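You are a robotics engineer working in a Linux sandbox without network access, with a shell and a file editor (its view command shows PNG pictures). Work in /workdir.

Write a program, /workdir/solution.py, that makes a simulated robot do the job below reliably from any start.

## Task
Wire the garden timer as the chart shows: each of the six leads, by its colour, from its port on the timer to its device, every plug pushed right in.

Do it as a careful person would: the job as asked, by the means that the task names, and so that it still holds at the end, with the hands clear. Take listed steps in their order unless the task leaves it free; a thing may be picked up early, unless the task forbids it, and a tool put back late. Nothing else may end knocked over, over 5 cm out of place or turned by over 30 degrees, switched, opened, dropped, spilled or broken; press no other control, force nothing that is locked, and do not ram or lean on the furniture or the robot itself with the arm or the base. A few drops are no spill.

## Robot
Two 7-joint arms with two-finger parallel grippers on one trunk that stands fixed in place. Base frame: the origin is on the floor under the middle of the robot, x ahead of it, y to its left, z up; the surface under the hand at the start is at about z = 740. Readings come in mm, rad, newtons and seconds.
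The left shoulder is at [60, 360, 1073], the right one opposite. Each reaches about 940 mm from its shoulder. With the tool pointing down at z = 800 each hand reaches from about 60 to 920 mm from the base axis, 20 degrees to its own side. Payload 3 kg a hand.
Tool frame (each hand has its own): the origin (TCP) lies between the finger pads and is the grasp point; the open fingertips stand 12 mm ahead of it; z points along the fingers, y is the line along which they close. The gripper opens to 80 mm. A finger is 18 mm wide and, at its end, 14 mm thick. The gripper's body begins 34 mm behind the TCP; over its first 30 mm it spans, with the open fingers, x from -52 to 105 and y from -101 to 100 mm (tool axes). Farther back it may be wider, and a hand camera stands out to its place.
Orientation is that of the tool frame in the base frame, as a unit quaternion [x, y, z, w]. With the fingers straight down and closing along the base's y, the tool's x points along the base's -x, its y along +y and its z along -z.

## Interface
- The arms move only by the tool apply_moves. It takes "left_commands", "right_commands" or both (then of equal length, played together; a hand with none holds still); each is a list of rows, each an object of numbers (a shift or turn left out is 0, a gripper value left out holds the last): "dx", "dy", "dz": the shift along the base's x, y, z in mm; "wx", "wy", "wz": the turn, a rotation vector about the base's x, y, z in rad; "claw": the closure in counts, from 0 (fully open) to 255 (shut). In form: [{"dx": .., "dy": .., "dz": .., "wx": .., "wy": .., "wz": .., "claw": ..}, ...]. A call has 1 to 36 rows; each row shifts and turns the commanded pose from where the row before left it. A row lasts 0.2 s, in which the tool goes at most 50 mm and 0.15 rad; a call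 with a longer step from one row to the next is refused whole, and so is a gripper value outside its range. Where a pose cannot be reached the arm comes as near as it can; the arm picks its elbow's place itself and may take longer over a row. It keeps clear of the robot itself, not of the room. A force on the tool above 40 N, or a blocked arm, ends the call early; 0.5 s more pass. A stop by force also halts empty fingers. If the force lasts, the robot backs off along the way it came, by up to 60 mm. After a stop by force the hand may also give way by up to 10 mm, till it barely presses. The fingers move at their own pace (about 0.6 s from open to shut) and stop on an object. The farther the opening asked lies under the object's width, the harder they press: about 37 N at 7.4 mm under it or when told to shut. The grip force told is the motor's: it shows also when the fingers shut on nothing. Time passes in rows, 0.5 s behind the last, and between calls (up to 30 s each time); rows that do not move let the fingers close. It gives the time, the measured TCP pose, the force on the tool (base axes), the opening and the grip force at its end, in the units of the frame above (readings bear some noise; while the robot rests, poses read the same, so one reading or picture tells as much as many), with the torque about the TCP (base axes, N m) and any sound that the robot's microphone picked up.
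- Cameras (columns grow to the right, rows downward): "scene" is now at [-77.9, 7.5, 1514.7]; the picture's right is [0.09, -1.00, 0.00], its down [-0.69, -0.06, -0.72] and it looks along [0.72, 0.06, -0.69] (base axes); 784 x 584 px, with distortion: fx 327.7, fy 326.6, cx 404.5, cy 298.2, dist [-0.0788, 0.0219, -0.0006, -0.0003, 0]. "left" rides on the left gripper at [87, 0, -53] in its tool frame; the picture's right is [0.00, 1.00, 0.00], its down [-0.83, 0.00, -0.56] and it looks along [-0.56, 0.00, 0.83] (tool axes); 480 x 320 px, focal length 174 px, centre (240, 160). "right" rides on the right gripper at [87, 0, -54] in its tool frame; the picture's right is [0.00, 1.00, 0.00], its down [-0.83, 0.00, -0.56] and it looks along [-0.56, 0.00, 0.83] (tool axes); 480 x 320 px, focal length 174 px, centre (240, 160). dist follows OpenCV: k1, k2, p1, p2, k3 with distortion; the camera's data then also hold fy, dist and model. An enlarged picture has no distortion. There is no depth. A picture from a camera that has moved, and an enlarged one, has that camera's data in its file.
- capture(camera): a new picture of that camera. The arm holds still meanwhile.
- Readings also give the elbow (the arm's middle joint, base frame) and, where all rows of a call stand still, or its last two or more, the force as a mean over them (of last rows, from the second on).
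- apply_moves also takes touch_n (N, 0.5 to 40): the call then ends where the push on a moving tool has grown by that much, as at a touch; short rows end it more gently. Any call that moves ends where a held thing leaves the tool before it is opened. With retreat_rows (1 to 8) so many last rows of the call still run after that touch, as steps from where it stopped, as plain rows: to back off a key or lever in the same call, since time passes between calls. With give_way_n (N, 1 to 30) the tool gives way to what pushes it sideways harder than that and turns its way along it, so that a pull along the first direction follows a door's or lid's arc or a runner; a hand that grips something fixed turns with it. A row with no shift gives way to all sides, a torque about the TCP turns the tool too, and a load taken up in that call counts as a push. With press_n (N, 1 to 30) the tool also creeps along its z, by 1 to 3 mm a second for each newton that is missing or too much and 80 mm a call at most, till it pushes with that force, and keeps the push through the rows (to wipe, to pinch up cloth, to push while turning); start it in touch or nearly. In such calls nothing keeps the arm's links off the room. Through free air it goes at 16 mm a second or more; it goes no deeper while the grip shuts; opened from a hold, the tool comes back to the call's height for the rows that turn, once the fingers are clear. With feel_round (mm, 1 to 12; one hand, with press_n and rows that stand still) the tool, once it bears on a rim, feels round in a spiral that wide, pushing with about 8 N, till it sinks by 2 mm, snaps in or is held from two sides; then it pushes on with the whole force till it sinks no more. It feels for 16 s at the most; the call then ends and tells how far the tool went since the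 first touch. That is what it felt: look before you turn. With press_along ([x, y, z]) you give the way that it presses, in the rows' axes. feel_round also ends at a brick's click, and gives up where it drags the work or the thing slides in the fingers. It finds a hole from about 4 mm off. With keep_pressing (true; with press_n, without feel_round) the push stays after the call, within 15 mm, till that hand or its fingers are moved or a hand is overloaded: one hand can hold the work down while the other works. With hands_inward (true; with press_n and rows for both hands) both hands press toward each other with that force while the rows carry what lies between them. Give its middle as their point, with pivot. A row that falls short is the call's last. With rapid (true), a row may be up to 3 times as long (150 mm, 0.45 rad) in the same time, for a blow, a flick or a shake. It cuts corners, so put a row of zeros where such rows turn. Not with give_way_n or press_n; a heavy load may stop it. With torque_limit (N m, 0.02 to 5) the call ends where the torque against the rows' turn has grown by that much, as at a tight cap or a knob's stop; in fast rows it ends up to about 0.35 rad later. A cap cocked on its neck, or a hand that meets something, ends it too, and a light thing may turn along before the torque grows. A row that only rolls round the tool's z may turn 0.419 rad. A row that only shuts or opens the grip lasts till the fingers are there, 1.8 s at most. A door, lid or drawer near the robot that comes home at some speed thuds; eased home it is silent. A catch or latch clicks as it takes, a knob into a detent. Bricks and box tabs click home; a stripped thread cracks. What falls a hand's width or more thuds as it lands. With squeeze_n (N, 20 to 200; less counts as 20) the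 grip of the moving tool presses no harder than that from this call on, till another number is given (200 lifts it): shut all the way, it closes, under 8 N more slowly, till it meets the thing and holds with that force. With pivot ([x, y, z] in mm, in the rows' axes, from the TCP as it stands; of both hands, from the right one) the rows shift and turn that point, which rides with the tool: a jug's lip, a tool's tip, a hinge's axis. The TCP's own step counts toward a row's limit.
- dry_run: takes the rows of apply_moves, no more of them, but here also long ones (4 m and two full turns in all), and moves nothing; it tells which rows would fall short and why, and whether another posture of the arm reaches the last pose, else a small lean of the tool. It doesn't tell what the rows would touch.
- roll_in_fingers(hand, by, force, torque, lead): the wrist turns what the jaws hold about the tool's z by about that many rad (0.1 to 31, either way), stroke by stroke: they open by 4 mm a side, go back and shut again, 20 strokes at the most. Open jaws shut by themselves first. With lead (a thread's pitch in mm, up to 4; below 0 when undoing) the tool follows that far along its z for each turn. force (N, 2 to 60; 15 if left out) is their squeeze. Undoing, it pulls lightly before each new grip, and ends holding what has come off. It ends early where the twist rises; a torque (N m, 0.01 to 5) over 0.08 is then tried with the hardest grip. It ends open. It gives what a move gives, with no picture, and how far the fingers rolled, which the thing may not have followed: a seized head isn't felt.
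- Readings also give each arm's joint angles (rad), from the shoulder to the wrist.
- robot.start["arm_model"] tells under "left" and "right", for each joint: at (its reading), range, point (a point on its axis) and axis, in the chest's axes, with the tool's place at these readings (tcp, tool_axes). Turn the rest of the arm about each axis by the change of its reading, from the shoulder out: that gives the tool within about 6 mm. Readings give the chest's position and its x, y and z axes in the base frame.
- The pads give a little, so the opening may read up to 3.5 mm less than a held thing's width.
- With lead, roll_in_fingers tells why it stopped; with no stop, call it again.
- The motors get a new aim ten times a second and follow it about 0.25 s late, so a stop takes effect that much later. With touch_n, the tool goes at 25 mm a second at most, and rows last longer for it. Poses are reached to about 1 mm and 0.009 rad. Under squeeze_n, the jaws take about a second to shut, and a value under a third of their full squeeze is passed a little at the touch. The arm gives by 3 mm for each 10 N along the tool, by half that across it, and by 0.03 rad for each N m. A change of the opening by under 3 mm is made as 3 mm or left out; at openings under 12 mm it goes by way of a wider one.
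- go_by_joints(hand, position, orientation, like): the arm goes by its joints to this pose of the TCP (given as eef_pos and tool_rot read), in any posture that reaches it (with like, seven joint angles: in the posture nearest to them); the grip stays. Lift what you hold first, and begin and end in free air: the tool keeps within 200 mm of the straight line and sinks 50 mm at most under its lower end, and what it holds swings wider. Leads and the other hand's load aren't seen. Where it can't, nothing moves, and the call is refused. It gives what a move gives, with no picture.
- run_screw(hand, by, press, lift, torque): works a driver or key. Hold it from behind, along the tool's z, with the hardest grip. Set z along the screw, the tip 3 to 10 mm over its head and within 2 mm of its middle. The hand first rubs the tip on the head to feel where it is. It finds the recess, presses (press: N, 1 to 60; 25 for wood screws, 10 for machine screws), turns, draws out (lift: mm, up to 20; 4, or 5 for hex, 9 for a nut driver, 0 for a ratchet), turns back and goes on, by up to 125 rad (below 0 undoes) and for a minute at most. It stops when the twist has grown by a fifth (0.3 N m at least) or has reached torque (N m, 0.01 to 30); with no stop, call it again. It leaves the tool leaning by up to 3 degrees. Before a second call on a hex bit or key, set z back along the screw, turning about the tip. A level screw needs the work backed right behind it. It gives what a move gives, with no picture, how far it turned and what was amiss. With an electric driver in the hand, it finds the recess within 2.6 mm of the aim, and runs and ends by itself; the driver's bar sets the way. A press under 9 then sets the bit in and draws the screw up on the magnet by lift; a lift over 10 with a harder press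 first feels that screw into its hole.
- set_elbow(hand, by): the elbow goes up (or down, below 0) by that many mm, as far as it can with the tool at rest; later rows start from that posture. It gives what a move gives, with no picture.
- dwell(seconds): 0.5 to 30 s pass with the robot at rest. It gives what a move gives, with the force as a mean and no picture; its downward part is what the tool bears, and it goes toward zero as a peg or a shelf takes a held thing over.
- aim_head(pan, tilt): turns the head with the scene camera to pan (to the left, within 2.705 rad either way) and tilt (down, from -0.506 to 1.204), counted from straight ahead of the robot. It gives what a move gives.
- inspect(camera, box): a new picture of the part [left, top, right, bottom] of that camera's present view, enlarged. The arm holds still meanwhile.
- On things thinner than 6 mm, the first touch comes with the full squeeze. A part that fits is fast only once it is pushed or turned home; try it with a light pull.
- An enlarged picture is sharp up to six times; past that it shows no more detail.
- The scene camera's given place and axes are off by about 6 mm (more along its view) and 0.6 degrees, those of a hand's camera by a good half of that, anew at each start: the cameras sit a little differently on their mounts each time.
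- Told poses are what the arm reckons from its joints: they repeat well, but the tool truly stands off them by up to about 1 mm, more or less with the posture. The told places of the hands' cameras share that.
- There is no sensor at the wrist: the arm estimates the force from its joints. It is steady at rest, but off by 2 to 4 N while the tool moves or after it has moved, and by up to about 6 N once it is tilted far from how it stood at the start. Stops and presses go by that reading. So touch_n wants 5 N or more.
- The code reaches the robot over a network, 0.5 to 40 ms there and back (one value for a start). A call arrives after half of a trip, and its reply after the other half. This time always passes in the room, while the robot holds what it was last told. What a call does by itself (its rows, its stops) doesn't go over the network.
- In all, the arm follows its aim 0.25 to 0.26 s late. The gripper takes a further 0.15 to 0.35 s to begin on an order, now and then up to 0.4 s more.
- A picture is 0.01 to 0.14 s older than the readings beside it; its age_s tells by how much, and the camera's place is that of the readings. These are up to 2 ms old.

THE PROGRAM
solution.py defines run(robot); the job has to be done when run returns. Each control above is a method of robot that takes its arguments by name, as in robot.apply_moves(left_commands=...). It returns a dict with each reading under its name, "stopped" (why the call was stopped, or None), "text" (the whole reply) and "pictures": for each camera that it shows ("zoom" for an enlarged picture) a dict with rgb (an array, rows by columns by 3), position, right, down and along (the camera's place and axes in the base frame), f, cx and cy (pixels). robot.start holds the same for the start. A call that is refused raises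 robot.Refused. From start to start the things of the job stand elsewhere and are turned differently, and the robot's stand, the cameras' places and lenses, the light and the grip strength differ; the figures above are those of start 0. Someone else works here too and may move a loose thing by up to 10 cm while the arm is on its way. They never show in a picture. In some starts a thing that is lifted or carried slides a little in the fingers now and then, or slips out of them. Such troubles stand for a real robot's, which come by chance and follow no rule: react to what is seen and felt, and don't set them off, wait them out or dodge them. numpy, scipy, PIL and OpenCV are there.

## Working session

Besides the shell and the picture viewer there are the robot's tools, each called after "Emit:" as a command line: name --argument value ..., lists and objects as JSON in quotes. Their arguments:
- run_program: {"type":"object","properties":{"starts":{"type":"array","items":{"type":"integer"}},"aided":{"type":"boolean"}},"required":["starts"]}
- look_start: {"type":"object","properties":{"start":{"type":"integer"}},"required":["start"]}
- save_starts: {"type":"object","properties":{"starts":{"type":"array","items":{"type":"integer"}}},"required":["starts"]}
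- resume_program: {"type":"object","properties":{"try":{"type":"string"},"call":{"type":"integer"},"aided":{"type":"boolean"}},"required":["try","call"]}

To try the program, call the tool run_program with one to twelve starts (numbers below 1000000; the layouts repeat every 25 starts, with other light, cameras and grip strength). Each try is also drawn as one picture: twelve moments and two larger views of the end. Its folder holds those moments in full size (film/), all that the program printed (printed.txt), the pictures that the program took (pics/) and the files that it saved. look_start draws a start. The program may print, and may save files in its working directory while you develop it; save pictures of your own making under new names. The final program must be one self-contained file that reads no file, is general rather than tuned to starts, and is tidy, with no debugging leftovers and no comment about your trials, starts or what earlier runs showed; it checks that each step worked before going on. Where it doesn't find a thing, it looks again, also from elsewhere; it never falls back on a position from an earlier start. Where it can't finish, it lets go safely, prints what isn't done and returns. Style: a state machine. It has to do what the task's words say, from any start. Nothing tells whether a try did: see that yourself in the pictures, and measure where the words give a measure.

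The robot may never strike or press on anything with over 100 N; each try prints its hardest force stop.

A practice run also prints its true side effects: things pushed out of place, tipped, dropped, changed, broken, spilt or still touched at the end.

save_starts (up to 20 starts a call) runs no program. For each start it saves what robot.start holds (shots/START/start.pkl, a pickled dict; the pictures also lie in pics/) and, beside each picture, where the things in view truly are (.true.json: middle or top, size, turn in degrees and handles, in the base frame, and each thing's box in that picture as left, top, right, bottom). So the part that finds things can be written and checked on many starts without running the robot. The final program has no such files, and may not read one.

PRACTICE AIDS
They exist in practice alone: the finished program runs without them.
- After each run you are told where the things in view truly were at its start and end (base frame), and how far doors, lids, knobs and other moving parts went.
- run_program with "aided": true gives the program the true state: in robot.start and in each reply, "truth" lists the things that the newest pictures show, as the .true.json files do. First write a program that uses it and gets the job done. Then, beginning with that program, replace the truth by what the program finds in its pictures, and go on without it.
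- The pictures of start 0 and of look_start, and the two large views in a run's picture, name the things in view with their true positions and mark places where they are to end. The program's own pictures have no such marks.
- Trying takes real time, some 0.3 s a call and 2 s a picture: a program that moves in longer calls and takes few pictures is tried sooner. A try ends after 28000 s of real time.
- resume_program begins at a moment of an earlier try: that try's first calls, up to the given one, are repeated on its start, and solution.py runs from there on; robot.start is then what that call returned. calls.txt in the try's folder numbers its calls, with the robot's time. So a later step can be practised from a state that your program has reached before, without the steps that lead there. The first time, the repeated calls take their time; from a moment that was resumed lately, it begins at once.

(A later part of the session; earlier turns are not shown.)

```bash
cd /workdir/dev; cat p3.py
```

```text
# ---------------------------------------------------------------- planning a grip

# A hold: the plug's middle in the tool's frame, and the tool's tilt and yaw when the plug points level along x.
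Hold = namedtuple('Hold', 'offset lean turn')
USUAL_HOLD = Hold(np.array([-3.0, 0.0, 8.0]), 16.0, 0.0)
Grip = namedtuple('Grip', 'cost hand pose opening hold direct bite')
# A spot on a cable: its place and heading, the heading toward the plug, and the length that would hang from there.
Spot = namedtuple('Spot', 'point heading toward length cost')
BLOCKED = 6.0  # a cost from which a grip isn't worth trying
FIRM_BITE = 1.0  # mm by which the fingertips must pass a plug's axis to push it home
RELAY = 2.5  # the cost of laying a plug down to take it anew


def hand_points():
    """Points on the parts of the hand that can come near the board, in the tool's frame."""
    palm = box_corners((-22, 0, 22), np.linspace(-101, 101, 41), (-34,))
    boxes = [box_corners((-52, -28), (-18, 0, 18), (-46,)), box_corners((93,), (-18, -9, 0, 9, 18), (-48,)),
             box_corners((102,), (-18, 0, 18), (-60,)), box_corners((112,), (-18, 0, 18), (-72,))]
    knuckles = box_corners((-10, 10), (-36, -30, 30, 36), (-18,))
    tips = box_corners((-9, 0, 9), (-23, -16, -9, 9, 16, 23), (12,))
    return np.vstack([palm, *boxes, knuckles]), tips


UPPER_HAND, FINGERTIPS = hand_points()


def fixed_height(points, plugged):
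    """The height of the board, of what stands on it and of the plugs in it, with a margin all round."""
    x, y = points[..., 0], points[..., 1]
    devices = np.where(x > 56, 114, np.interp(x, (28, 56), (63, 88)))
    timer = np.where(x > 50, 78, 63)
    height = np.where(x > -3, np.where(np.abs(y) < 125, timer, devices), np.where(x > -12, 12, -1.0))
    height = np.minimum(height, np.where(np.abs(y) < 364, np.inf, np.where(np.abs(y) < 380, 16, -1.0)))
    for place in plugged:
        height = np.maximum(height, np.where((x > -45) & (np.abs(y - place) < 8.5), SOCKET_Z + RADIUS + 1, -1.0))
    return height


def axes_of(poses):
    return tool_axes(*poses[:, 3:].T)


def headroom(poses, plugged):
    """How far each pose keeps the hand above the fixed things, and its upper part above the loose plugs."""
    upper, tips = (poses[:, None, :3] + part @ axes_of(poses).transpose(0, 2, 1) for part in (UPPER_HAND, FINGERTIPS))
    above = (upper[..., 2] - np.maximum(fixed_height(upper, plugged), 11)).min(axis=1)
    floor = fixed_height(tips, plugged)
    return np.minimum(above, np.where(floor > 0, tips[..., 2] - floor, 99).min(axis=1))


def within_reach(rig, hand, poses):
    """The poses with their yaw as the wrist can turn to it, and which of them the arm reaches."""
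    along_tool = axes_of(poses)[..., 2]
    arm = poses[:, :3] - 207 * along_tool - rig.shoulder(hand)
    along = (arm * along_tool).sum(axis=1)
    stretch = np.hypot(along, np.sqrt((arm ** 2).sum(axis=1) - along ** 2) - 88)
    easiest = np.degrees(np.arctan2(arm[:, 1], arm[:, 0])) - 45 * SIDE[hand]
    turned = poses.copy()
    turned[:, 3] = easiest + wrap(poses[:, 3] - easiest)
    return turned, (stretch < 700) & (np.abs(turned[:, 3] - easiest) < 146)


def holding(hold, centre, heading=0.0, roll=0.0):
    """The hand's pose that has the held plug level, with its middle at centre."""
    angles = heading + hold.turn, hold.lean, roll
    return pose(centre - tool_axes(*angles) @ hold.offset, *angles)


def hold_of(plug, hand_pose):
    backward = abs(wrap(hand_pose[3] - plug.heading)) > 90
    return Hold((plug.centre - hand_pose[:3]) @ tool_axes(*hand_pose[3:]),
                hand_pose[4] + (plug.pitch if backward else -plug.pitch), 180.0 * backward)


def seat(socket, out=0.0):
    return np.array([-HALF_BODY - out, SOCKETS[socket], SOCKET_Z])


def seating_roll(rig, hand, hold, socket, plugged):
    """The least roll with which this hand can push the plug home; None if it can't."""
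    if hold.turn:
        return None
    rolls = np.array([0, 5, 9]) * -SIDE[hand]
    poses = np.array([holding(hold, seat(socket), roll=roll) for roll in rolls])
    pushed = poses + [4, 0, 0, 0, 0, 0]
    possible = within_reach(rig, hand, pushed)[1] & (headroom(poses, plugged) > 1.5)
    return rolls[possible][0] if possible.any() else None


def grip_poses(point, heading, pitch, leans, rolls, opening):
    """Poses that have a point between the pads as deep as the table allows, and how far the tips pass it."""
    poses = np.array([pose(point, heading + turn, lean + sign * pitch, roll)
                      for turn, sign in ((0, 1), (180, -1)) for lean in leans for roll in rolls])
    axes = axes_of(poses)
    tips = box_corners((-9, 9), (-opening / 2 - 14, opening / 2 + 14), (12,))
    lowest = -(axes[:, 2] @ tips.T).min(axis=1)
    depth = np.maximum((lowest - point[2]) / -axes[:, 2, 2], 5.0)
    poses[:, :3] -= depth[:, None] * axes[..., 2]
    return poses, 12 - depth


def clutter(table, colour, point, heading, width):
    """What is in the fingers' way, for each millimetre from 30 behind a point to 30 ahead: beside it and over it."""
    across = np.arange(-26.0, 26.1)
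    cells = table.at(table.solid, point + plane(np.arange(-30.0, 30.1), across, 0) @ Frame(yaw=heading).axes.T)
    level = table.LEVELS[:, None, None] - point[2] + width / 2
    middle = np.abs(across) <= width / 2 + 3
    cells = np.where(middle, cells & ~np.uint8(bit(colour)), cells) > 0
    low, high = (cells & (level <= 7)).any(axis=0), (cells & (level > 7)).any(axis=0)
    over = (cells & (level > width)).any(axis=0)
    beside = np.where(high, 0.05, 0.015 * low) * np.interp(np.abs(across), (0, 16, 26), (1, 1, 0.3))
    return beside[:, ~middle].sum(axis=1), over[:, middle].sum(axis=1)


def plug_grips(rig, table, plug, socket, plugged):
    """The ways to take a plug by its body, the best first."""
    beside, over = clutter(table, plug.colour, plug.centre, plug.heading, 2 * RADIUS)
    along = np.arange(-30, 31)
    axis = direction(plug.heading, plug.pitch)
    grips = []
    for place, (rolls, opening) in itertools.product((-3, -6, -9, 0), (((0,), 20), ((-18, -15, -12, -7, 7, 12, 15, 18), 17))):
        pads = np.abs(along - place) <= 11
        burden = np.where(pads, 0.2, np.where(along > place, 0.04 * (along < 22), 0.015))
        cost = beside[pads].sum() + (over * burden).sum() + 0.12 * abs(place + 3)
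        poses, bites = grip_poses(plug.centre + place * axis, plug.heading, plug.pitch, (16, 8, 22, 0), rolls, opening)
        room = headroom(poses, plugged)
        for hand in SIDE:
            turned, reached = within_reach(rig, hand, poses)
            for target, bite, clear in zip(*(values[reached & (room > 1)] for values in (turned, bites, room))):
                hold = hold_of(plug, target)
                direct = bite > FIRM_BITE and seating_roll(rig, hand, hold, socket, plugged) is not None
                effort = np.linalg.norm(rig.shoulder(hand) - plug.centre) / 1000
                effort += 0.07 * abs(target[5]) + 0.02 * abs(hold.lean - 14) + hold.turn / 180 + (0 if direct else RELAY)
                risk = 0.2 * max(0, 4 - clear) + 1.2 * max(0, FIRM_BITE + 0.5 - bite)
                grips.append(Grip(cost + effort + risk, hand, target, opening, hold, direct, bite))
    return sorted(grips, key=lambda grip: grip.cost)


def cable_grips(rig, table, colour, spots, plugged):
    """The ways to pinch a cable, the best first; their holds count the cable as straight up to the plug."""
    grips = []
    for spot in spots:
        height = table.height(colour, spot.point)
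        if height is None:
            continue
        point = np.append(spot.point, max(2.0, height - 2))
        beside, over = clutter(table, colour, point, spot.heading, 4.0)
        cost = spot.cost + beside[19:42].sum() + 0.2 * over[19:42].sum() + point[2] / 20
        poses = grip_poses(point, spot.heading, 0, (0, 8, 16), (0,), 14)[0]
        room = headroom(poses, plugged)
        for hand in SIDE:
            turned, reached = within_reach(rig, hand, poses)
            for target, clear in zip(turned[reached & (room > 2)], room[reached & (room > 2)]):
                offset = (point + spot.length * direction(spot.toward) - target[:3]) @ tool_axes(*target[3:])
                hold = Hold(offset, target[4], wrap(target[3] - spot.toward))
                effort = np.linalg.norm(rig.shoulder(hand) - point) / 1000 + abs(hold.turn) / 360 + 0.04 * hold.lean
                grips.append(Grip(cost + effort + 0.15 * max(0, 6 - clear), hand, target, 14, hold, False, 0.0))
    return sorted(grips, key=lambda grip: grip.cost)


def bend_spots(path):
    """Spots about the middle of a lead that is traced from one of its plugs; its bend is the best."""
    spots = []
    for index, (x, y, heading) in list(enumerate(path))[20:70]:
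        toward, aside = bearing(path[0, :2] - (x, y)), abs(5 * index - CABLE_LENGTH / 2)
        cost = aside / 50 + 1.5 * abs(np.cos(np.radians(heading - toward)))
        spots.append(Spot(np.array([x, y]), heading, toward, CABLE_LENGTH / 2 + aside - TAIL_END, cost))
    return spots


def end_spots(path, from_loose_end):
    """Spots toward the loose end of a lead that is traced from that plug or from the one in its socket."""
    spots = []
    for index, (x, y, heading) in list(enumerate(path))[3:40] if from_loose_end else list(enumerate(path))[16:]:
        length = (5 * index if from_loose_end else CABLE_LENGTH - 5 * index) - TAIL_END
        spots.append(Spot(np.array([x, y]), heading, heading + 180 * from_loose_end, length, max(length, 60) / 50))
    return spots


def clearance(table, bits):
    return cv2.distanceTransform((~np.any(table.solid & np.uint8(bits), axis=0)).astype(np.uint8), cv2.DIST_L2, 3)


def side_spot(rig, top, hand, hold):
    """The hand's last pose when it lays a whole lead at the table's end, the plugs toward the board; or None."""
    y = np.clip((top.left if hand == 'left' else -top.right) - 95, 420, 505) * SIDE[hand]
    poses, reached = within_reach(rig, hand, np.array([pose((top.front - 55, y, 20), hold.turn, hold.lean)]))
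    return poses[0] if reached[0] else None


def free_spot(rig, table, top, colour, hand, hold, socket, plugged, avoid):
    """A pose that lays the held plug on a clear part of the table, in reach of a hand that can seat it."""
    clear, own = clearance(table, ~np.uint8(bit(colour))), clearance(table, bit(colour))
    spots = plane(np.arange(top.front + 35, -55, 8), np.arange(-440, 441, 10), RADIUS).reshape(-1, 3)
    here, length = rig.pose(hand), np.linalg.norm(hold.offset)
    takers = [taker for taker in SIDE if seating_roll(rig, taker, USUAL_HOLD, socket, plugged) is not None]
    anchors = [seat(other) for other in CHART[colour] if other != socket and SOCKETS[other] in plugged]
    best, best_cost = None, np.inf
    for heading in range(-90, 91, 15):
        shifts = np.hstack([spots, np.zeros_like(spots)])
        poses, reached = within_reach(rig, hand, holding(hold, np.zeros(3), heading) + shifts)
        around = spots[:, None] + np.array([[-3, -14, 0], [-3, 14, 0], [14, 0, 0], [-20, 0, 0]]) @ Frame(yaw=heading).axes.T
        cost = 0.35 * np.maximum(0, 24 - table.at(clear, around).min(axis=1))
        cost += 0.1 * np.maximum(0, 20 - table.at(own, around).min(axis=1))
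        cost += np.linalg.norm(spots[:, :2] - here[:2], axis=1) / 150 + np.abs(poses[:, 3] - here[3]) / 120
        cost += np.abs(spots[:, 1] - SOCKETS[socket]) / 400 + abs(heading) / 90
        cost += np.maximum(0, top.front + 70 - spots[:, 0] + 30 * np.cos(np.radians(heading))) / 25
        for anchor in anchors:
            cost += np.maximum(0, np.linalg.norm(poses[:, :3] - anchor, axis=1) + length + 90 - CABLE_LENGTH) / 10
        for place in avoid:
            cost += 3 * (np.linalg.norm(spots[:, :2] - place[:2], axis=1) < 35)
        again = holding(USUAL_HOLD, np.zeros(3), heading) + shifts
        margins = [again + [*offset, 0, turn, 0, 0] for *offset, turn in ((20, 20, 15), (20, -20, -15))]
        retaken = np.any([np.all([within_reach(rig, taker, tried)[1] for tried in margins], axis=0)
                          for taker in takers], axis=0)
        order = np.flatnonzero(reached & retaken & (cost < best_cost))
        order = order[np.argsort(cost[order])][:300]
        if len(order):
            fits = np.min([headroom(tried[order], plugged) for tried in (poses, *margins)], axis=0) > 3
            if fits.any():
                best, best_cost = poses[order[fits][0]], cost[order[fits][0]]
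    return best
```

```bash
cd /workdir/dev; cat p4.py
```

```text
# ---------------------------------------------------------------- the job

# A step: the plug to move, if it is seen; its socket, or None to lay out the whole lead; and the cable's spots
# if that is to be pinched instead of the plug.
Step = namedtuple('Step', 'cost colour plug socket grip spots')
Failure = namedtuple('Failure', 'colour place by_cable')
LEAD_ORDER = ('yellow', 'blue', 'green', 'black', 'white', 'red')  # each finished loop covers few of the later leads
LOOKOUT = np.array([700.0, 310.0, 1020.0])
CARRY_X, CARRY_Z = -100.0, 72.0
PUSH_N, SNAG_N = 30.0, 14.0
MAX_ROUNDS = 90


class Wiring:
    """The job as a state machine: each state is a method that returns the next one."""

    def __init__(self, robot):
        self.rig = Rig(robot)
        self.head_aims = [(0.0, 0.75), (0.3, 0.65), (-0.3, 0.65), (0.0, 0.55)]
        self.calibrated, self.top, self.table = False, None, None
        self.plugged, self.loose, self.failures = {}, {}, []
        self.laid_out, self.tries = Counter(), Counter()
        self.step, self.hand, self.hold = None, None, None
        self.rounds = self.pushes = self.troubles = 0

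    def run(self):
        state = self.find_board
        while state:
            try:
                state = state()
            except (Setback, self.rig.robot.Refused) as why:
                print(f'{state.__name__}: {why}')
                self.troubles += 1
                state = self.recover if self.troubles < 2 * MAX_ROUNDS else None
        undone = [f'{COLOUR_OF[socket]} to {socket}' for socket in SOCKETS if not self.is_home(socket)]
        print('Not done: ' + ', '.join(undone) if undone else 'All twelve plugs are seen right in.')

    def is_home(self, socket):
        return self.plugged.get(socket, np.inf) < 1.8

    def plugged_places(self):
        return [SOCKETS[socket] for socket in self.plugged]

    def sight(self, camera, points):
        view = self.rig.look(camera, points)
        return Sight(view, self.top, (*self.rig.tool(camera), self.rig.gap(camera)) if camera in SIDE else None)

    # ------------------------------------------------------------ looking

    def find_board(self):
        """Finds the row of sockets with the head's camera."""
        rig = self.rig
        rig.frame = Frame()
        rig.move_both({hand: [rig.parked(hand)] for hand in SIDE})
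        dots, self.shots = [], []
        for y in (-330, 0, 330):
            view = rig.look('scene', box_corners((650, 950), (y - 230, y + 230), (SOCKET_Z,)))
            dots.append(dark_dots(view, np.arange(620.0, 980.0), np.arange(y - 200.0, y + 200.0)))
            self.shots.append(('scene', view.picture))
        frame = match_board(np.vstack(dots))
        if frame is None:
            raise Setback("the sockets aren't seen")
        rig.frame = frame
        return self.calibrate

    def calibrate(self):
        """Looks at the sockets with both hands, to place the board and to correct all three cameras."""
        rig = self.rig
        for yaw, tilt, distance, z in ((0, 15, 170, 200), (30, 20, 110, 110), (0, 35, 130, 120),
                                       (-30, 20, 110, 110), (0, 0, 75, 130)):
            rig.move_both({hand: [pose([0, 200 * side, z] - distance * direction(yaw), yaw, tilt)]
                           for hand, side in SIDE.items()})
            for (hand, side), span in itertools.product(SIDE.items(), ((0, 190), (150, 345))):
                self.shots.append((hand, rig.look(hand, box_corners((0,), np.multiply(span, side), (25, 70))).picture))
        for doubt in ((14, 26), (10, 10), (4, 4)):
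            sightings = [(camera, picture, find_holes(rig.view(camera, picture), doubt)) for camera, picture in self.shots]
            if min(sum(len(found) for own, _, found in sightings if own == camera) for camera in rig.fix) < 6:
                raise Setback('a camera sees too few sockets')
            miss = adjust(rig, [sighting for sighting in sightings if sighting[2]])
        if miss > 0.5:
            raise Setback(f'the cameras disagree by {miss:.1f} mm')
        self.go_to_lookouts()
        self.top = table_top([rig.look('scene', box_corners((-350, -20), (y - 260, y + 260), (0,))) for y in (-510, 0, 510)])
        self.calibrated = True
        return self.survey

    def go_to_lookouts(self):
        rig, ways = self.rig, {}
        for hand, side in SIDE.items():
            here = rig.pose(hand)
            place = rig.frame.from_base(LOOKOUT * [1, side, 1]) * [0, 1, 1] + [-75, 0, 0]
            ways[hand] = [raised(here, max(0, 130 - here[2])), pose(place, 0, -8)]
        rig.move_both(ways, gap=80)
        for hand in SIDE:
            rig.spread_elbow(hand)

    def survey(self):
        """Maps the table with all three cameras: which plugs are in, and where the others lie."""
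        rig = self.rig
        self.rounds += 1
        self.go_to_lookouts()
        depth = (self.top.front - 10, 30)
        sights = [self.sight('scene', box_corners(depth, (y - 195, y + 195), (0,))) for y in (-370, 0, 370)]
        for hand, side in SIDE.items():
            for span in ((-250, 60), (-10, 300), (240, 570)):
                sights.append(self.sight(hand, box_corners(depth, np.multiply(span, side), (0,))))
        self.table = TableMap(sights, (self.top.front, max(self.top.right, -570)), (30, min(self.top.left, 570)))
        self.check_sockets()
        self.loose = {colour: self.table.plugs(colour, sum(socket not in self.plugged for socket in pair))
                      for colour, pair in CHART.items() if not set(pair) <= set(self.plugged)}
        return self.choose

    def check_sockets(self):
        """Notes for each socket with a plug in it how far that still stands out."""
        rig, names = self.rig, list(SOCKETS)
        for group in (names[:2], names[2:4], names[4:8], names[8:10], names[10:]):
            group = [socket for socket in group if socket in self.plugged]
            if not group:
                continue
            hand = min(SIDE, key=lambda own: abs(rig.pose(own)[1] - SOCKETS[group[0]]))
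            span = SOCKETS[group[0]] + 25, SOCKETS[group[-1]] - 25
            sight = self.sight(hand, box_corners((-80, 10), span, (SOCKET_Z,)))
            empty = [names[index] for index, _ in find_holes(sight.view, (2, 2))]
            for socket in group:
                score, out = seen_in_socket([sight], COLOUR_OF[socket], SOCKETS[socket])
                if socket in empty or (score < 0.4 and not self.is_home(socket)):
                    print(f'No plug is seen in {socket}.')
                    del self.plugged[socket]
                elif score >= 0.4:
                    self.plugged[socket] = out

    # ------------------------------------------------------------ deciding

    def choose(self):
        """Picks the plug to move next, and how."""
        if all(map(self.is_home, SOCKETS)) or self.rounds > MAX_ROUNDS:
            return self.finish
        for socket in self.plugged:
            if not self.is_home(socket):
                return self.plan_second_push(socket)
        covers = {colour: self.table.lying_on(colour) for colour in self.loose}
        for colour in sorted(self.loose, key=lambda own: self.turn_of(own, covers[own])):
            empty = [socket for socket in CHART[colour] if socket not in self.plugged]
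            steps = self.first_steps(colour, covers[colour]) if len(empty) == 2 else self.last_steps(colour, empty[0])
            if steps:
                self.step = min(steps, key=lambda step: step.cost)
                self.hand = self.step.grip.hand
                self.tries[colour] += 1
                return self.approach
        raise Setback('no plug or cable can be gripped')

    def turn_of(self, colour, cover):
        """A lead that is begun is finished, unless it keeps failing; else the one goes first that lies on top."""
        begun = self.laid_out[colour] or any(socket in self.plugged for socket in CHART[colour])
        under = sum(votes // 2 for other, votes in cover.items() if other in self.loose)
        return self.tries[colour] // 8, not begun, under, LEAD_ORDER.index(colour)

    def path_from(self, colour, centre, heading):
        return self.table.trace(colour, centre + TAIL_END * direction(heading), heading + 180)

    def first_steps(self, colour, cover):
        """A lead that lies free is taken by a plug; any other is drawn out by its bend and laid at the side."""
        plugs = self.loose[colour]
        ways = [[found for socket in CHART[colour] for found in
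                 self.with_best_grip(Step(self.detour(plug, socket), colour, plug, socket, None, None), self.table, SIDE)]
                for plug in plugs]
        hardest = max(min((step.grip.cost for step in own), default=9) for own in ways) if len(plugs) == 2 else 9
        covered = max(cover.values(), default=0) > min(self.laid_out[colour], 1)
        steps = [step._replace(cost=step.cost + 10 * covered + 3 * np.clip(hardest - 4, 0, 3)) for own in ways for step in own]
        paths = [self.path_from(colour, plug.centre, plug.heading) for plug in plugs]
        spots = [spot for path in paths for spot in bend_spots(path)] or bend_spots(self.table.longest_stretch(colour))
        return steps + self.with_best_grip(Step(5 + 4 * self.laid_out[colour], colour, None, None, None, spots), self.table, SIDE)

    def last_steps(self, colour, socket):
        """The second plug is taken by its body, or else fetched by its cable."""
        steps = []
        for plug in self.loose[colour]:
            step = Step(0.0, colour, plug, socket, None, None)
            spots = end_spots(self.path_from(colour, plug.centre, plug.heading), True)
            steps += self.with_best_grip(step, self.table, SIDE)
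            steps += self.with_best_grip(step._replace(cost=BLOCKED, spots=spots), self.table, SIDE)
        other = next(name for name in CHART[colour] if name != socket)
        spots = end_spots(self.path_from(colour, seat(other), 0.0), False)
        return steps + self.with_best_grip(Step(BLOCKED + RELAY, colour, None, socket, None, spots), self.table, SIDE)

    def detour(self, plug, socket):
        """The way to the socket; each end of a lead is to stay on its own side, so that the lead gets no twist."""
        cost = abs(SOCKETS[socket] - plug.centre[1]) / 300
        for other in self.loose[plug.colour]:
            if other is not plug:
                on_the_left = np.cross(direction(plug.heading) + direction(other.heading), plug.centre - other.centre)[2] > 0
                cost += on_the_left != (SOCKETS[socket] == max(SOCKETS[name] for name in CHART[plug.colour]))
        return cost

    def with_best_grip(self, step, table, hands):
        """The step with its best grip, in a list; the list is empty if there is none."""
        by_cable = step.spots is not None
        if by_cable:
            grips = cable_grips(self.rig, table, step.colour, step.spots, self.plugged_places())
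        else:
            grips = plug_grips(self.rig, table, step.plug, step.socket, self.plugged_places())
        failed = [failure.place for failure in self.failures if (failure.colour, failure.by_cable) == (step.colour, by_cable)]
        steps = [step._replace(grip=grip, cost=step.cost + grip.cost
                               + 4 * sum(np.linalg.norm(grip.pose[:2] - place[:2]) < 18 for place in failed))
                 for grip in grips if grip.hand in hands]
        for found in sorted(steps, key=lambda step: step.cost):
            if step.socket or side_spot(self.rig, self.top, found.grip.hand, found.grip.hold) is not None:
                return [found]
        return []

    def plan_second_push(self, socket):
        others = [SOCKETS[name] for name in self.plugged if name != socket]
        for lean, hand in itertools.product((16.0, 24.0), sorted(SIDE, key=lambda own: -SIDE[own] * SOCKETS[socket])):
            hold = USUAL_HOLD._replace(lean=lean)
            if seating_roll(self.rig, hand, hold, socket, others) == 0:
                plug = Plug(COLOUR_OF[socket], seat(socket, min(self.plugged.pop(socket), 8.0)), 0.0, 0.0, 1.0)
                grip = Grip(0.0, hand, holding(hold, plug.centre), 20, hold, True, 4.0)
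                self.hand, self.step = hand, Step(0.0, plug.colour, plug, socket, grip, None)
                return self.regrip
        del self.plugged[socket]
        raise Setback(f'no hand reaches {socket}')

    # ------------------------------------------------------------ taking a plug

    def approach(self):
        """Looks at the place from three sides on the way down, and plans the grip anew on what that shows."""
        rig, hand, step = self.rig, self.hand, self.step
        target = step.grip.pose
        place = (target[:3] if step.spots else step.plug.centre) * [1, 1, 0]
        aside = 55 * SIDE[hand] * direction(target[3] + 90)
        stops = [pose(place + aside + [0, 0, 160], target[3], 6), pose(place - aside + [0, 0, 150], target[3], 6),
                 raised(target, 85) * [1, 1, 1, 1, 1, 0] - [*85 * np.sin(np.radians(target[5])) * direction(target[3] + 90), 0, 0, 0]]
        sights = []
        for stop in stops:
            rig.move_both({hand: [stop], OTHER[hand]: [rig.parked(OTHER[hand])]}, gap=step.grip.opening)
            sights.append(self.sight(hand, place + box_corners((-55, 55), (-55, 55), (0, 15))))
        near = TableMap(sights, place[:2] - 65, place[:2] + 65)
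        if step.spots:
            step = step._replace(spots=self.spots_again(near, place))
        else:
            plug = near.plug_near(step.colour, step.plug.centre)
            if plug.score < 0.55 or np.linalg.norm(plug.centre - step.plug.centre) > 12:
                raise Setback(f"the {step.colour} plug isn't seen where it was")
            step = step._replace(plug=plug)
        again = [found for found in self.with_best_grip(step, near, [hand]) if abs(found.grip.pose[3] - target[3]) < 100]
        if not again or again[0].grip.cost > max(BLOCKED + RELAY, step.grip.cost + 2):
            raise Setback(f'the fingers have no room at the {step.colour} lead')
        self.step = again[0]
        return self.take

    def spots_again(self, near, place):
        """The cable's spots around a place, as the nearer map shows them."""
        spots, cells = [], near.cells(self.step.colour)
        for spot in self.step.spots:
            line = spot.point + np.arange(-7.0, 7.1)[:, None] * direction(spot.heading + 90)[:2]
            hits = near.at(cells, line) > 0
            if hits.any() and np.linalg.norm(spot.point - place[:2]) < 35:
                spots.append(spot._replace(point=line[hits].mean(axis=0)))
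        if not spots:
            raise Setback(f"the {self.step.colour} cable isn't seen where it was")
        return spots

    def take(self):
        """Lowers the open fingers till they touch, and shuts them."""
        rig, hand, step = self.rig, self.hand, self.step
        target = step.grip.pose
        up = np.append(-tool_axes(target[3], 0, target[5])[:, 2], np.zeros(3))
        rig.move(hand, target + 70 * up, gap=step.grip.opening)
        rig.move(hand, target + 22 * up, step=12)
        if rig.miss(hand, target + 22 * up) > 4:
            raise Setback(f"the {hand} hand doesn't reach the {step.colour} lead")
        rig.move(hand, target + 10 * up, target - 2.5 * up, step=2.5, touch_n=6)
        short = (rig.pose(hand) - target) @ up
        if short > 5:
            raise Setback(f'the fingers met something beside the {step.colour} lead')
        if step.grip.bite - short < FIRM_BITE - 0.5:
            self.step = step._replace(grip=step.grip._replace(direct=False))
        self.hold = step.grip.hold if step.spots else hold_of(step.plug, rig.pose(hand))
        rig.set_gap(hand, 0)
        self.check_grip()
        return self.draw_out if step.spots else self.lift

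    def check_grip(self):
        gap, (least, most) = self.rig.gap(self.hand), (0.8, 6.0) if self.step.spots else (7.5, 11.6)
        if not least < gap < most:
            self.hold = None
            raise Setback(f'the fingers stand {gap:.1f} mm apart on the {self.step.colour} lead')

    def carry(self, *targets, limit=SNAG_N):
        stopped = self.rig.move(self.hand, *targets, step=5, touch_n=limit)
        self.check_grip()
        if stopped:
            raise Setback(f'the {self.step.colour} lead was held up: {stopped}')

    def lift(self):
        """Draws the plug up and back, away from the board."""
        plug, here = self.step.plug, self.rig.pose(self.hand)
        up = -tool_axes(here[3], 0, here[5])[:, 2]
        back = -8 * direction(plug.heading) * (abs(plug.heading) < 100)
        above = [min(plug.centre[0] + back[0], CARRY_X), plug.centre[1] + back[1], CARRY_Z]
        self.carry(here + [*22 * up + back, 0, 0, 0], holding(self.hold, above, here[3] - self.hold.turn))
        return self.bring if self.step.grip.direct else self.lay_down

    def draw_out(self):
        """Pulls the pinched cable away from its plugs, out from under what lies on it."""
        rig, hand, top = self.rig, self.hand, self.top
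        here, whole = rig.pose(hand), self.step.socket is None
        far_from_plug = np.linalg.norm(self.hold.offset) > 170
        end = shifted(here, -direction(here[3] - self.hold.turn) * (130 if far_from_plug else 50))
        end[:2] = np.clip(end[0], top.front + 50, CARRY_X - 20), np.clip(end[1], top.right + 45, top.left - 45)
        self.carry(raised(here, 10), raised(end, 90 if whole else 45))
        if whole or not far_from_plug:
            return self.lay_out
        rig.move(hand, raised(end, 5), step=4, touch_n=7)
        return self.let_go

    def lay_out(self):
        """Lifts the cable till its plugs hang free, and lays it down straight, the plugs first."""
        hand, step, hold = self.hand, self.step, self.hold
        target = self.clear_spot() if step.socket else side_spot(self.rig, self.top, hand, hold)
        length, here = np.linalg.norm(hold.offset), self.rig.pose(hand)
        reach, hang = min(length, CABLE_LENGTH / 2 - TAIL_END) * direction(target[3] - hold.turn), 1.1 * length + 25
        way = [raised(shifted(target, ahead * reach), up * hang) for ahead, up in ((1, 1), (0.9, 0.75), (0.45, 0.46), (0, 0.02))]
        self.carry(raised((3 * here + way[0]) / 4, 0.6 * (way[0][2] - here[2])), *way)
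        self.laid_out[step.colour] += step.socket is None
        return self.let_go

    def clear_spot(self):
        step = self.step
        avoid = [failure.place for failure in self.failures if failure.colour == step.colour]
        avoid += [plug.centre for plug in self.loose.get(step.colour, ())]
        target = free_spot(self.rig, self.table, self.top, step.colour, self.hand, self.hold, step.socket,
                           self.plugged_places(), avoid)
        if target is None:
            raise Setback(f'there is no clear spot for the {step.colour} plug')
        return target

    def lay_down(self):
        """Lays the plug on a clear spot, to take it anew from there."""
        here, target = self.rig.pose(self.hand), self.clear_spot()
        self.carry(raised(here, max(0, target[2] + 60 - here[2])), raised(target, 60))
        self.rig.move(self.hand, raised(target, 1), step=4, touch_n=7)
        return self.let_go

    def let_go(self):
        rig, hand = self.rig, self.hand
        rig.set_gap(hand, 20)
        self.hold = None
        here = rig.pose(hand)
        rig.move(hand, here + [*-45 * tool_axes(here[3], 0, here[5])[:, 2], 0, 0, 0], step=10)
        self.step = None
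        return self.survey

    # ------------------------------------------------------------ plugging in

    def bring(self):
        """Carries the plug to before its socket."""
        self.carry(holding(self.hold, [CARRY_X, SOCKETS[self.step.socket], CARRY_Z - 6]))
        self.pushes = 0
        return self.insert

    def insert(self):
        """Sets the pin before the hole; after a miss it feels for the hole."""
        rig, hand, socket = self.rig, self.hand, self.step.socket
        roll = seating_roll(rig, hand, self.hold, socket, self.plugged_places())
        if roll is None:
            return self.lay_down
        before = holding(self.hold, seat(socket, 12.5), roll=roll)
        if not self.pushes:
            self.carry(shifted(before, (-10, 0, 18)), shifted(before, (-2, 0, 0)), limit=10)
        rig.move(hand, before)
        if self.pushes:
            along = [float(part) for part in rig.frame.axes[:, 0]]
            rig.play({hand: [rig.row()] * 10}, press_n=20, press_along=along, feel_round=4 if self.pushes == 1 else 7)
        return self.push

    def regrip(self):
        """Takes hold of a plug that stands out of its socket."""
        rig, hand, grip = self.rig, self.hand, self.step.grip
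        rig.move_both({hand: [raised(grip.pose, 70)], OTHER[hand]: [rig.parked(OTHER[hand])]}, gap=grip.opening)
        if rig.move(hand, grip.pose, step=4, touch_n=8):
            raise Setback(f'the fingers met something beside {self.step.socket}')
        rig.set_gap(hand, 0)
        self.hold, self.pushes = grip.hold, 0
        self.check_grip()
        return self.push

    def push(self):
        """Pushes the plug home, and sees whether it went in."""
        rig, hand, socket = self.rig, self.hand, self.step.socket
        self.pushes += 1
        for _ in range(9):
            push = -rig.force(hand)[0]
            out = seat(socket)[0] - (rig.tool(hand)[0] + rig.tool(hand)[1] @ self.hold.offset)[0]
            if push > PUSH_N - 1.5 or out < -6:
                break
            rig.shift(hand, [np.clip((PUSH_N + 1 - push) / STIFFNESS, 1, 7), 0, 0], step=2, rest=2)
        rig.shift(hand, rig.force(hand) * [0.85, 0.4, 0.4] / STIFFNESS, step=3, rest=1)
        self.check_grip()
        sight = self.sight(hand, seat(socket) + box_corners((-45, 25), (-25, 25), (0,)))
        score, seen_out = seen_in_socket([sight], self.step.colour, SOCKETS[socket])
        felt_home = push > PUSH_N - 4 and -6 < out < 4
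        if seen_out < (6 if felt_home else 2.5) if score > 0.7 else felt_home:
            self.plugged[socket], self.tries[self.step.colour] = np.inf, 0
            return self.let_go
        self.carry(shifted(rig.pose(hand), (min(out, 0) - 12, 0, 0)), limit=PUSH_N + 5)
        if out > 0 and self.pushes < 3:
            return self.insert
        print(f"The {self.step.colour} plug doesn't go into {socket}; it is taken anew.")
        self.note_failure()
        self.carry(holding(self.hold, [CARRY_X, SOCKETS[socket], CARRY_Z - 6]))
        return self.lay_down

    # ------------------------------------------------------------ setbacks and the end

    def note_failure(self):
        self.failures.append(Failure(self.step.colour, self.step.grip.pose[:3], self.step.spots is not None))

    def recover(self):
        """Sets down what the hand holds, and goes back to looking."""
        rig = self.rig
        if not self.calibrated:
            if not self.head_aims:
                return None
            rig.aim_head(*self.head_aims.pop(0))
            return self.find_board
        if self.step is None:
            return self.survey
        self.note_failure()
        if self.hold is not None:
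            self.hold = None
            here = rig.pose(self.hand)
            way = [raised(here, -drop) for drop in np.arange(0, max(1, here[2] - 16), 4)]
            clear = np.cumprod(headroom(np.array(way), self.plugged_places()) > 2).sum()
            rig.move(self.hand, way[max(0, clear - 1)], step=4, touch_n=7)
        return self.let_go

    def finish(self):
        self.rig.move_both({hand: [self.rig.parked(hand)] for hand in SIDE})


def run(robot):
    Wiring(robot).run()
```

```bash
cd /workdir/dev; cat hook.py; cat brief.sh show.py off.py ed.py mk.sh; ls ../runs | tail -20
```

```text
# ======== DEV HOOK
import time, pickle, sys
_PAL=np.array([[0,200,0],[255,230,0],[255,0,0],[0,80,255],[255,255,255],[0,0,0]])
def _paint(T):
    im=np.full(T.shape+(3,),120,np.uint8)
    for lv,layer in zip(T.LEVELS,T.solid):
        for i in range(6): im[(layer>>i)&1>0]=_PAL[i] if lv<12 else (_PAL[i]*0.55+np.array([110,50,110])).astype(np.uint8)
    return im
def _f(x): return np.round(np.array(x,float),1).tolist()
_LOG=open('log.txt','w')
def _log(*a):
    print(*a,file=_LOG); _LOG.flush()
def _spy(name,fmt):
    f=globals()[name]
    def g(*a,**k):
        r=f(*a,**k); _log('     ',name,fmt(r,*a)); return r
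    globals()[name]=g
_seen=seen_in_socket
_SEEN=[]
def seen_in_socket(s,c,y):
    r=_seen(s,c,y); _SEEN.append(f'{c[:3]}{y}:{r[0]:.2f}/{r[1]:.1f}'); return r
_TM=TableMap.__init__
_MAPS=[]
def _tm(self,*a):
    _TM(self,*a); _MAPS[:]=[self]
TableMap.__init__=_tm
_NCALL=[0]
class _Count:
    def __init__(s,r): s.r=r; s.start=r.start; s.Refused=r.Refused; s.truth=None
    def __getattr__(s,n):
        f=getattr(s.r,n)
        def g(**k):
            _NCALL[0]+=1
            r=f(**k)
            if r.get('truth'): s.truth=r['truth']
            if r.get('stopped') and n=='apply_moves': _log('      stopped:',r['stopped'][:110])
            if 'feel_round' in k: _log('      feel:',[l for l in r['text'].split('\n') if l.split(':')[0] not in r])
            return r
        return g
_DEV={}
_shift=Rig.shift
def _sh(self,hand,by,*a,**k):
    w=_DEV['w']
    if w.hold is not None and w.step.socket: _SEEN.append(f"({seat(w.step.socket)[0]-(self.tool(hand)[0]+self.tool(hand)[1]@w.hold.offset)[0]:.1f},{-self.force(hand)[0]:.0f})")
    return _shift(self,hand,by,*a,**k)
Rig.shift=_sh
def _wrap(name):
    f=getattr(Wiring,name)
    def g(self):
        t0=time.time(); c0=_NCALL[0]; err=None; nxt=None; _SEEN.clear(); rig=self.rig
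        if name=='survey' and self.calibrated:
            pickle.dump(dict(call=c0,frame=(rig.frame.origin,rig.frame.yaw),fix=rig.fix,mount=rig.mount,top=tuple(self.top),more=dict(laid_out=Counter(self.laid_out),tries=Counter(self.tries)),plugged=dict(self.plugged),failures=[tuple(x) for x in self.failures],rounds=self.rounds,yaw=dict(rig.yaw),lens=rig.lens if self.rounds==0 else None),open(f'state{self.rounds+1:02d}.pkl','wb'))
        prior=self.hold
        try: nxt=f(self)
        except Exception as e: err=e
        h=self.hand; x=''
        st=self.step
        if name=='calibrate': x=f'{_f(rig.frame.origin)} {rig.frame.yaw:.2f} top {self.top}'
        if name=='survey' and not err:
            x=f'R{self.rounds} in {len(self.plugged)} '+' '.join(_SEEN)+' | '+' '.join(f'{c[:3]}({p.centre[0]:.0f},{p.centre[1]:.0f},{p.centre[2]:.0f} h{p.heading:.0f} {p.score:.2f})' for c in self.loose for p in self.loose[c])
            im=_paint(self.table)
            for c in self.loose:
                for p in self.loose[c]:
                    a=(p.centre[:2]-self.table.low)[::-1]; b=a+direction(p.heading)[1::-1]*35
                    cv2.line(im,tuple(a.astype(int)),tuple(b.astype(int)),(0,255,255),1)
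            cv2.imwrite(f'map{self.rounds:02d}.png',im[::-1,::-1,::-1])
            S=self.table.sights
            cv2.imwrite(f'top{self.rounds:02d}.jpg',_mosaic(S[:3])[...,::-1])
            if _DEV.get('keep',1): pickle.dump([(s.view.picture,'scene' if i<3 else 'left' if i<6 else 'right',None if i<3 else (*rig.tool('left' if i<6 else 'right'),80)) for i,s in enumerate(S)],open(f'survey{self.rounds:02d}.pkl','wb'))
        if name in('choose','approach') and st and st.grip:
            x=f'{st.colour}->{st.socket} {h} cost {st.cost:.1f}/{st.grip.cost:.1f} {"BEND" if st.socket is None else "CABLE" if st.spots else "direct" if st.grip.direct else "RELAY"} {_f(st.grip.pose)}'+(f' plug {_f(st.plug.centre)} h{st.plug.heading:.0f} p{st.plug.pitch:.0f} s{st.plug.score:.2f}' if st.plug else '')
        if name=='choose': x+=' cover '+' '.join(f'{c[:3]}<'+','.join(f'{o[:3]}{n}' for o,n in v.items()) for c in self.loose for v in [self.table.lying_on(c)] if v)
        if name=='approach' and _MAPS and _MAPS[0] is not self.table:
            m=_MAPS[0]
            cv2.imwrite(f'near{self.rounds:02d}.jpg',np.hstack([s.view.rgb for s in m.sights]+[cv2.resize(_paint(m)[::-1,::-1],(320,320),interpolation=cv2.INTER_NEAREST)])[...,::-1])
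        if name in('take','lift','bring','insert','push','lay_down','lay_out','draw_out','regrip','bring_back'):
            x=f'{_f(rig.pose(h))} gap {rig.gap(h)} F {_f(rig.force(h))} '+' '.join(_SEEN)
        if name=='measure': x=f'prior {_f(prior.offset)} {prior.lean:.0f} now {_f(self.hold.offset)} {self.hold.lean:.0f} s{_DEV.get("score",0):.2f}'
        if name in('measure','push') and rig.robot.truth and st:
            tr=rig.robot.truth; tr=tr['things'] if isinstance(tr,dict) else tr
            tcp,ax=rig.tool(h)
            c=[rig.frame.from_base(np.array(t['centre'])) for t in tr if t['name']==st.colour+' plug']
            if c:
                c=min(c,key=lambda p:np.linalg.norm(p-tcp)); x+=f' TRUE {_f((c-tcp)@ax)} at {_f(c-seat(st.socket))}'
        if name in('measure','push'): cv2.imwrite(f'{name}{self.rounds:02d}_{self.pushes}.jpg',_DEV['last'].view.rgb[...,::-1])
        _log(f'#{c0} t{rig.reading["t"]:.0f} {time.time()-t0:.0f}s {name}',x,f'!!! {err}' if err else '')
        if err: raise err
        if name=='survey' and self.rounds>=_DEV.get('stop',99): return None
        return nxt
    g.__name__=name
    setattr(Wiring,name,g)
def _mosaic(S):
    g=plane(np.arange(40.,-290,-1)*1,np.arange(560.,-560,-1),10); out=np.zeros(g.shape,np.uint8)
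    for s in S:
        im,sh=s.view.sample(g); out[sh]=im[sh]
    return out
_sight=Wiring.sight
def _s(self,*a):
    _DEV['last']=_sight(self,*a); return _DEV['last']
Wiring.sight=_s
_fit=fit_plug
def fit_plug(*a,**k):
    r=_fit(*a,**k); _DEV['score']=r.score; return r
for _n in 'find_board calibrate survey choose approach take lift draw_out lay_out lay_down let_go bring measure insert regrip push bring_back recover finish'.split():
    if hasattr(Wiring,_n): _wrap(_n)
def run(robot):
    w=_DEV['w']=Wiring(_Count(robot))
    if _DEV.get('resume'):
        d,n=_DEV['resume']; s=pickle.load(open(f'/workdir/runs/{d}/state{n:02d}.pkl','rb')); rig=w.rig
        rig.frame=Frame(*s['frame']); rig.fix=s['fix']; rig.mount=s['mount']; rig.yaw=s['yaw']
        rig.lens=pickle.load(open(f'/workdir/runs/{_DEV.get("first",d)}/state01.pkl','rb'))['lens']
        w.top=TableTop(*s['top']); w.__dict__.update(s['more']); w.plugged=s['plugged']; w.failures=[Failure(*x) for x in s['failures']]; w.rounds=s['rounds']; w.calibrated=True
        _NCALL[0]=s['call']; w.find_board=w.survey
    w.run()
    print('rounds',w.rounds,'troubles',w.troubles,'t',w.rig.reading['t'])
#!/bin/bash
# compact log: one line per round
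python3 - "$@" <<'P'
import sys,re
for d in sys.argv[1:]:
    print('==',d); line=''
    for l in open(f'/workdir/runs/{d}/log.txt'):
        m=re.match(r'#(\d+) t(\d+) \d+s (\w+) (.*)',l)
        if not m: continue
        c,t,n,x=m.groups(); err=x.split('!!!')[1] if '!!!' in x else ''
        if n=='survey':
            print(line); line=f'#{c} '+' '.join(x.split()[:3])
            odd=[s for s in x.split('|')[0].split()[3:] if ':' in s and '/' in s and (float(s.split(':')[1].split('/')[0])<.6 or abs(float(s.split('/')[1])+.5)>1.5)]
            line+=' '+' '.join(odd)
        elif n=='choose':
            q=re.sub(r' (plug|cover) .*','',x.split('!!!')[0]); q=re.sub(r'(\.\d)(?=[,\]])','',q).replace('cost ','').replace(', ',','); line+=' '+q.strip()
        elif n=='approach' and not err: line+=' ~'+x.split('cost ')[1].split()[0].split('/')[1]+x.split('cost ')[1].split()[1][0]
        elif n=='push': line+=' P'+''.join(re.findall(r'\([-\d.,]+\)',x)[-1:])+(re.search(r':(\S+)',x).group(1) if re.search(r':(\S+)',x) else '')
        elif n in('lay_out','lay_down','draw_out','regrip'): line+=' '+n
        if err: line+=f' !{n}:{err.strip()[:60]}'
    print(line)
P
import sys,glob
from util import *
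d=sys.argv[1]; n=int(sys.argv[2]); s=float(sys.argv[3])
fs=[f for p in sys.argv[4:] for f in sorted(glob.glob(f'/workdir/runs/{d}/{p}'))]
ims=[]
for f in fs:
    im=cv2.imread(f)[...,::-1].copy(); cv2.putText(im,f.split('/')[-1][:-4],(3,14),0,0.5,(255,0,255),1); ims.append(im)
grid(ims,n,'/workdir/dev/v/a.png',s)
from util import *
import os,time,sys
exec(''.join(open(f'/workdir/dev/p{i}.py').read() for i in (1,2,3,4)))
PAL=np.array([[0,200,0],[255,230,0],[255,0,0],[0,80,255],[255,255,255],[0,0,0]])
def paint(T):
    im=np.full(T.shape+(3,),120,np.uint8)
    for lv,layer in zip(T.LEVELS,T.solid):
        for i in range(6): im[(layer>>i)&1>0]=PAL[i] if lv<8 else (PAL[i]*0.55+np.array([110,50,110])).astype(np.uint8)
    return im
class FakeRig:
    def __init__(s,fr): s.frame=fr
    shoulder=Rig.shoulder
def world(run,n):
    s=pickle.load(open(f'/workdir/runs/{run}/state{n:02d}.pkl','rb')); fr=Frame(*s['frame'])
    top=TableTop(*s['top']) if 'top' in s else TableTop(s['edge'],595-fr.origin[1],-595-fr.origin[1])
    S=[Sight(View(p,fr,s['fix'][c]),top,h) for p,c,h in pickle.load(open(f'/workdir/runs/{run}/survey{n:02d}.pkl','rb'))]
    w=Wiring.__new__(Wiring); w.rig=FakeRig(fr); w.top=top; w.plugged=s['plugged']; w.failures=[Failure(*x) for x in s['failures']] if 'top' in s else []
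    for k,v in s.get('more',dict(laid_out=Counter(),tries=Counter())).items(): setattr(w,k,v)
    w.rounds=n
    w.table=TableMap(S,(top.front,max(top.right,-570)),(30,min(top.left,570)))
    w.loose={c:w.table.plugs(c,sum(k not in w.plugged for k in pair)) for c,pair in CHART.items() if not set(pair)<=set(w.plugged)}
    return w
def F(x): return np.round(np.array(x,float),1).tolist()
def show(st): print(f'  {st.colour}->{st.socket} {st.grip.hand} {st.cost:.1f}/{st.grip.cost:.1f} {"CABLE" if st.spots else "direct" if st.grip.direct else "RELAY"} {F(st.grip.pose)}')
def sub(f,*pairs):
    s=open(f).read()
    for a,b in pairs:
        assert a in s,(f,a)
        s=s.replace(a,b)
    open(f,'w').write(s)
def between(f,a,b,new):
    s=open(f).read(); i=s.index(a); j=s.index(b,i) if b else len(s)
    open(f,'w').write(s[:i]+new+s[j:])
#!/bin/bash
cd /workdir
cat dev/p1.py dev/p2.py dev/p3.py dev/p4.py dev/hook.py > solution.py
echo "_DEV.update($1)" >> solution.py
python -m pyflakes solution.py 2>/dev/null | head; python -c "import ast;ast.parse(open('solution.py').read())"
005_start0
006_start0
007_start0
008_start0
009_start2
010_start1
010_start11
010_start3
010_start5
010_start7
010_start8
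011_start0
012_start0
012_start1
012_start3
013_start3
014_start1
015_start0
015_start2
015_start4
```

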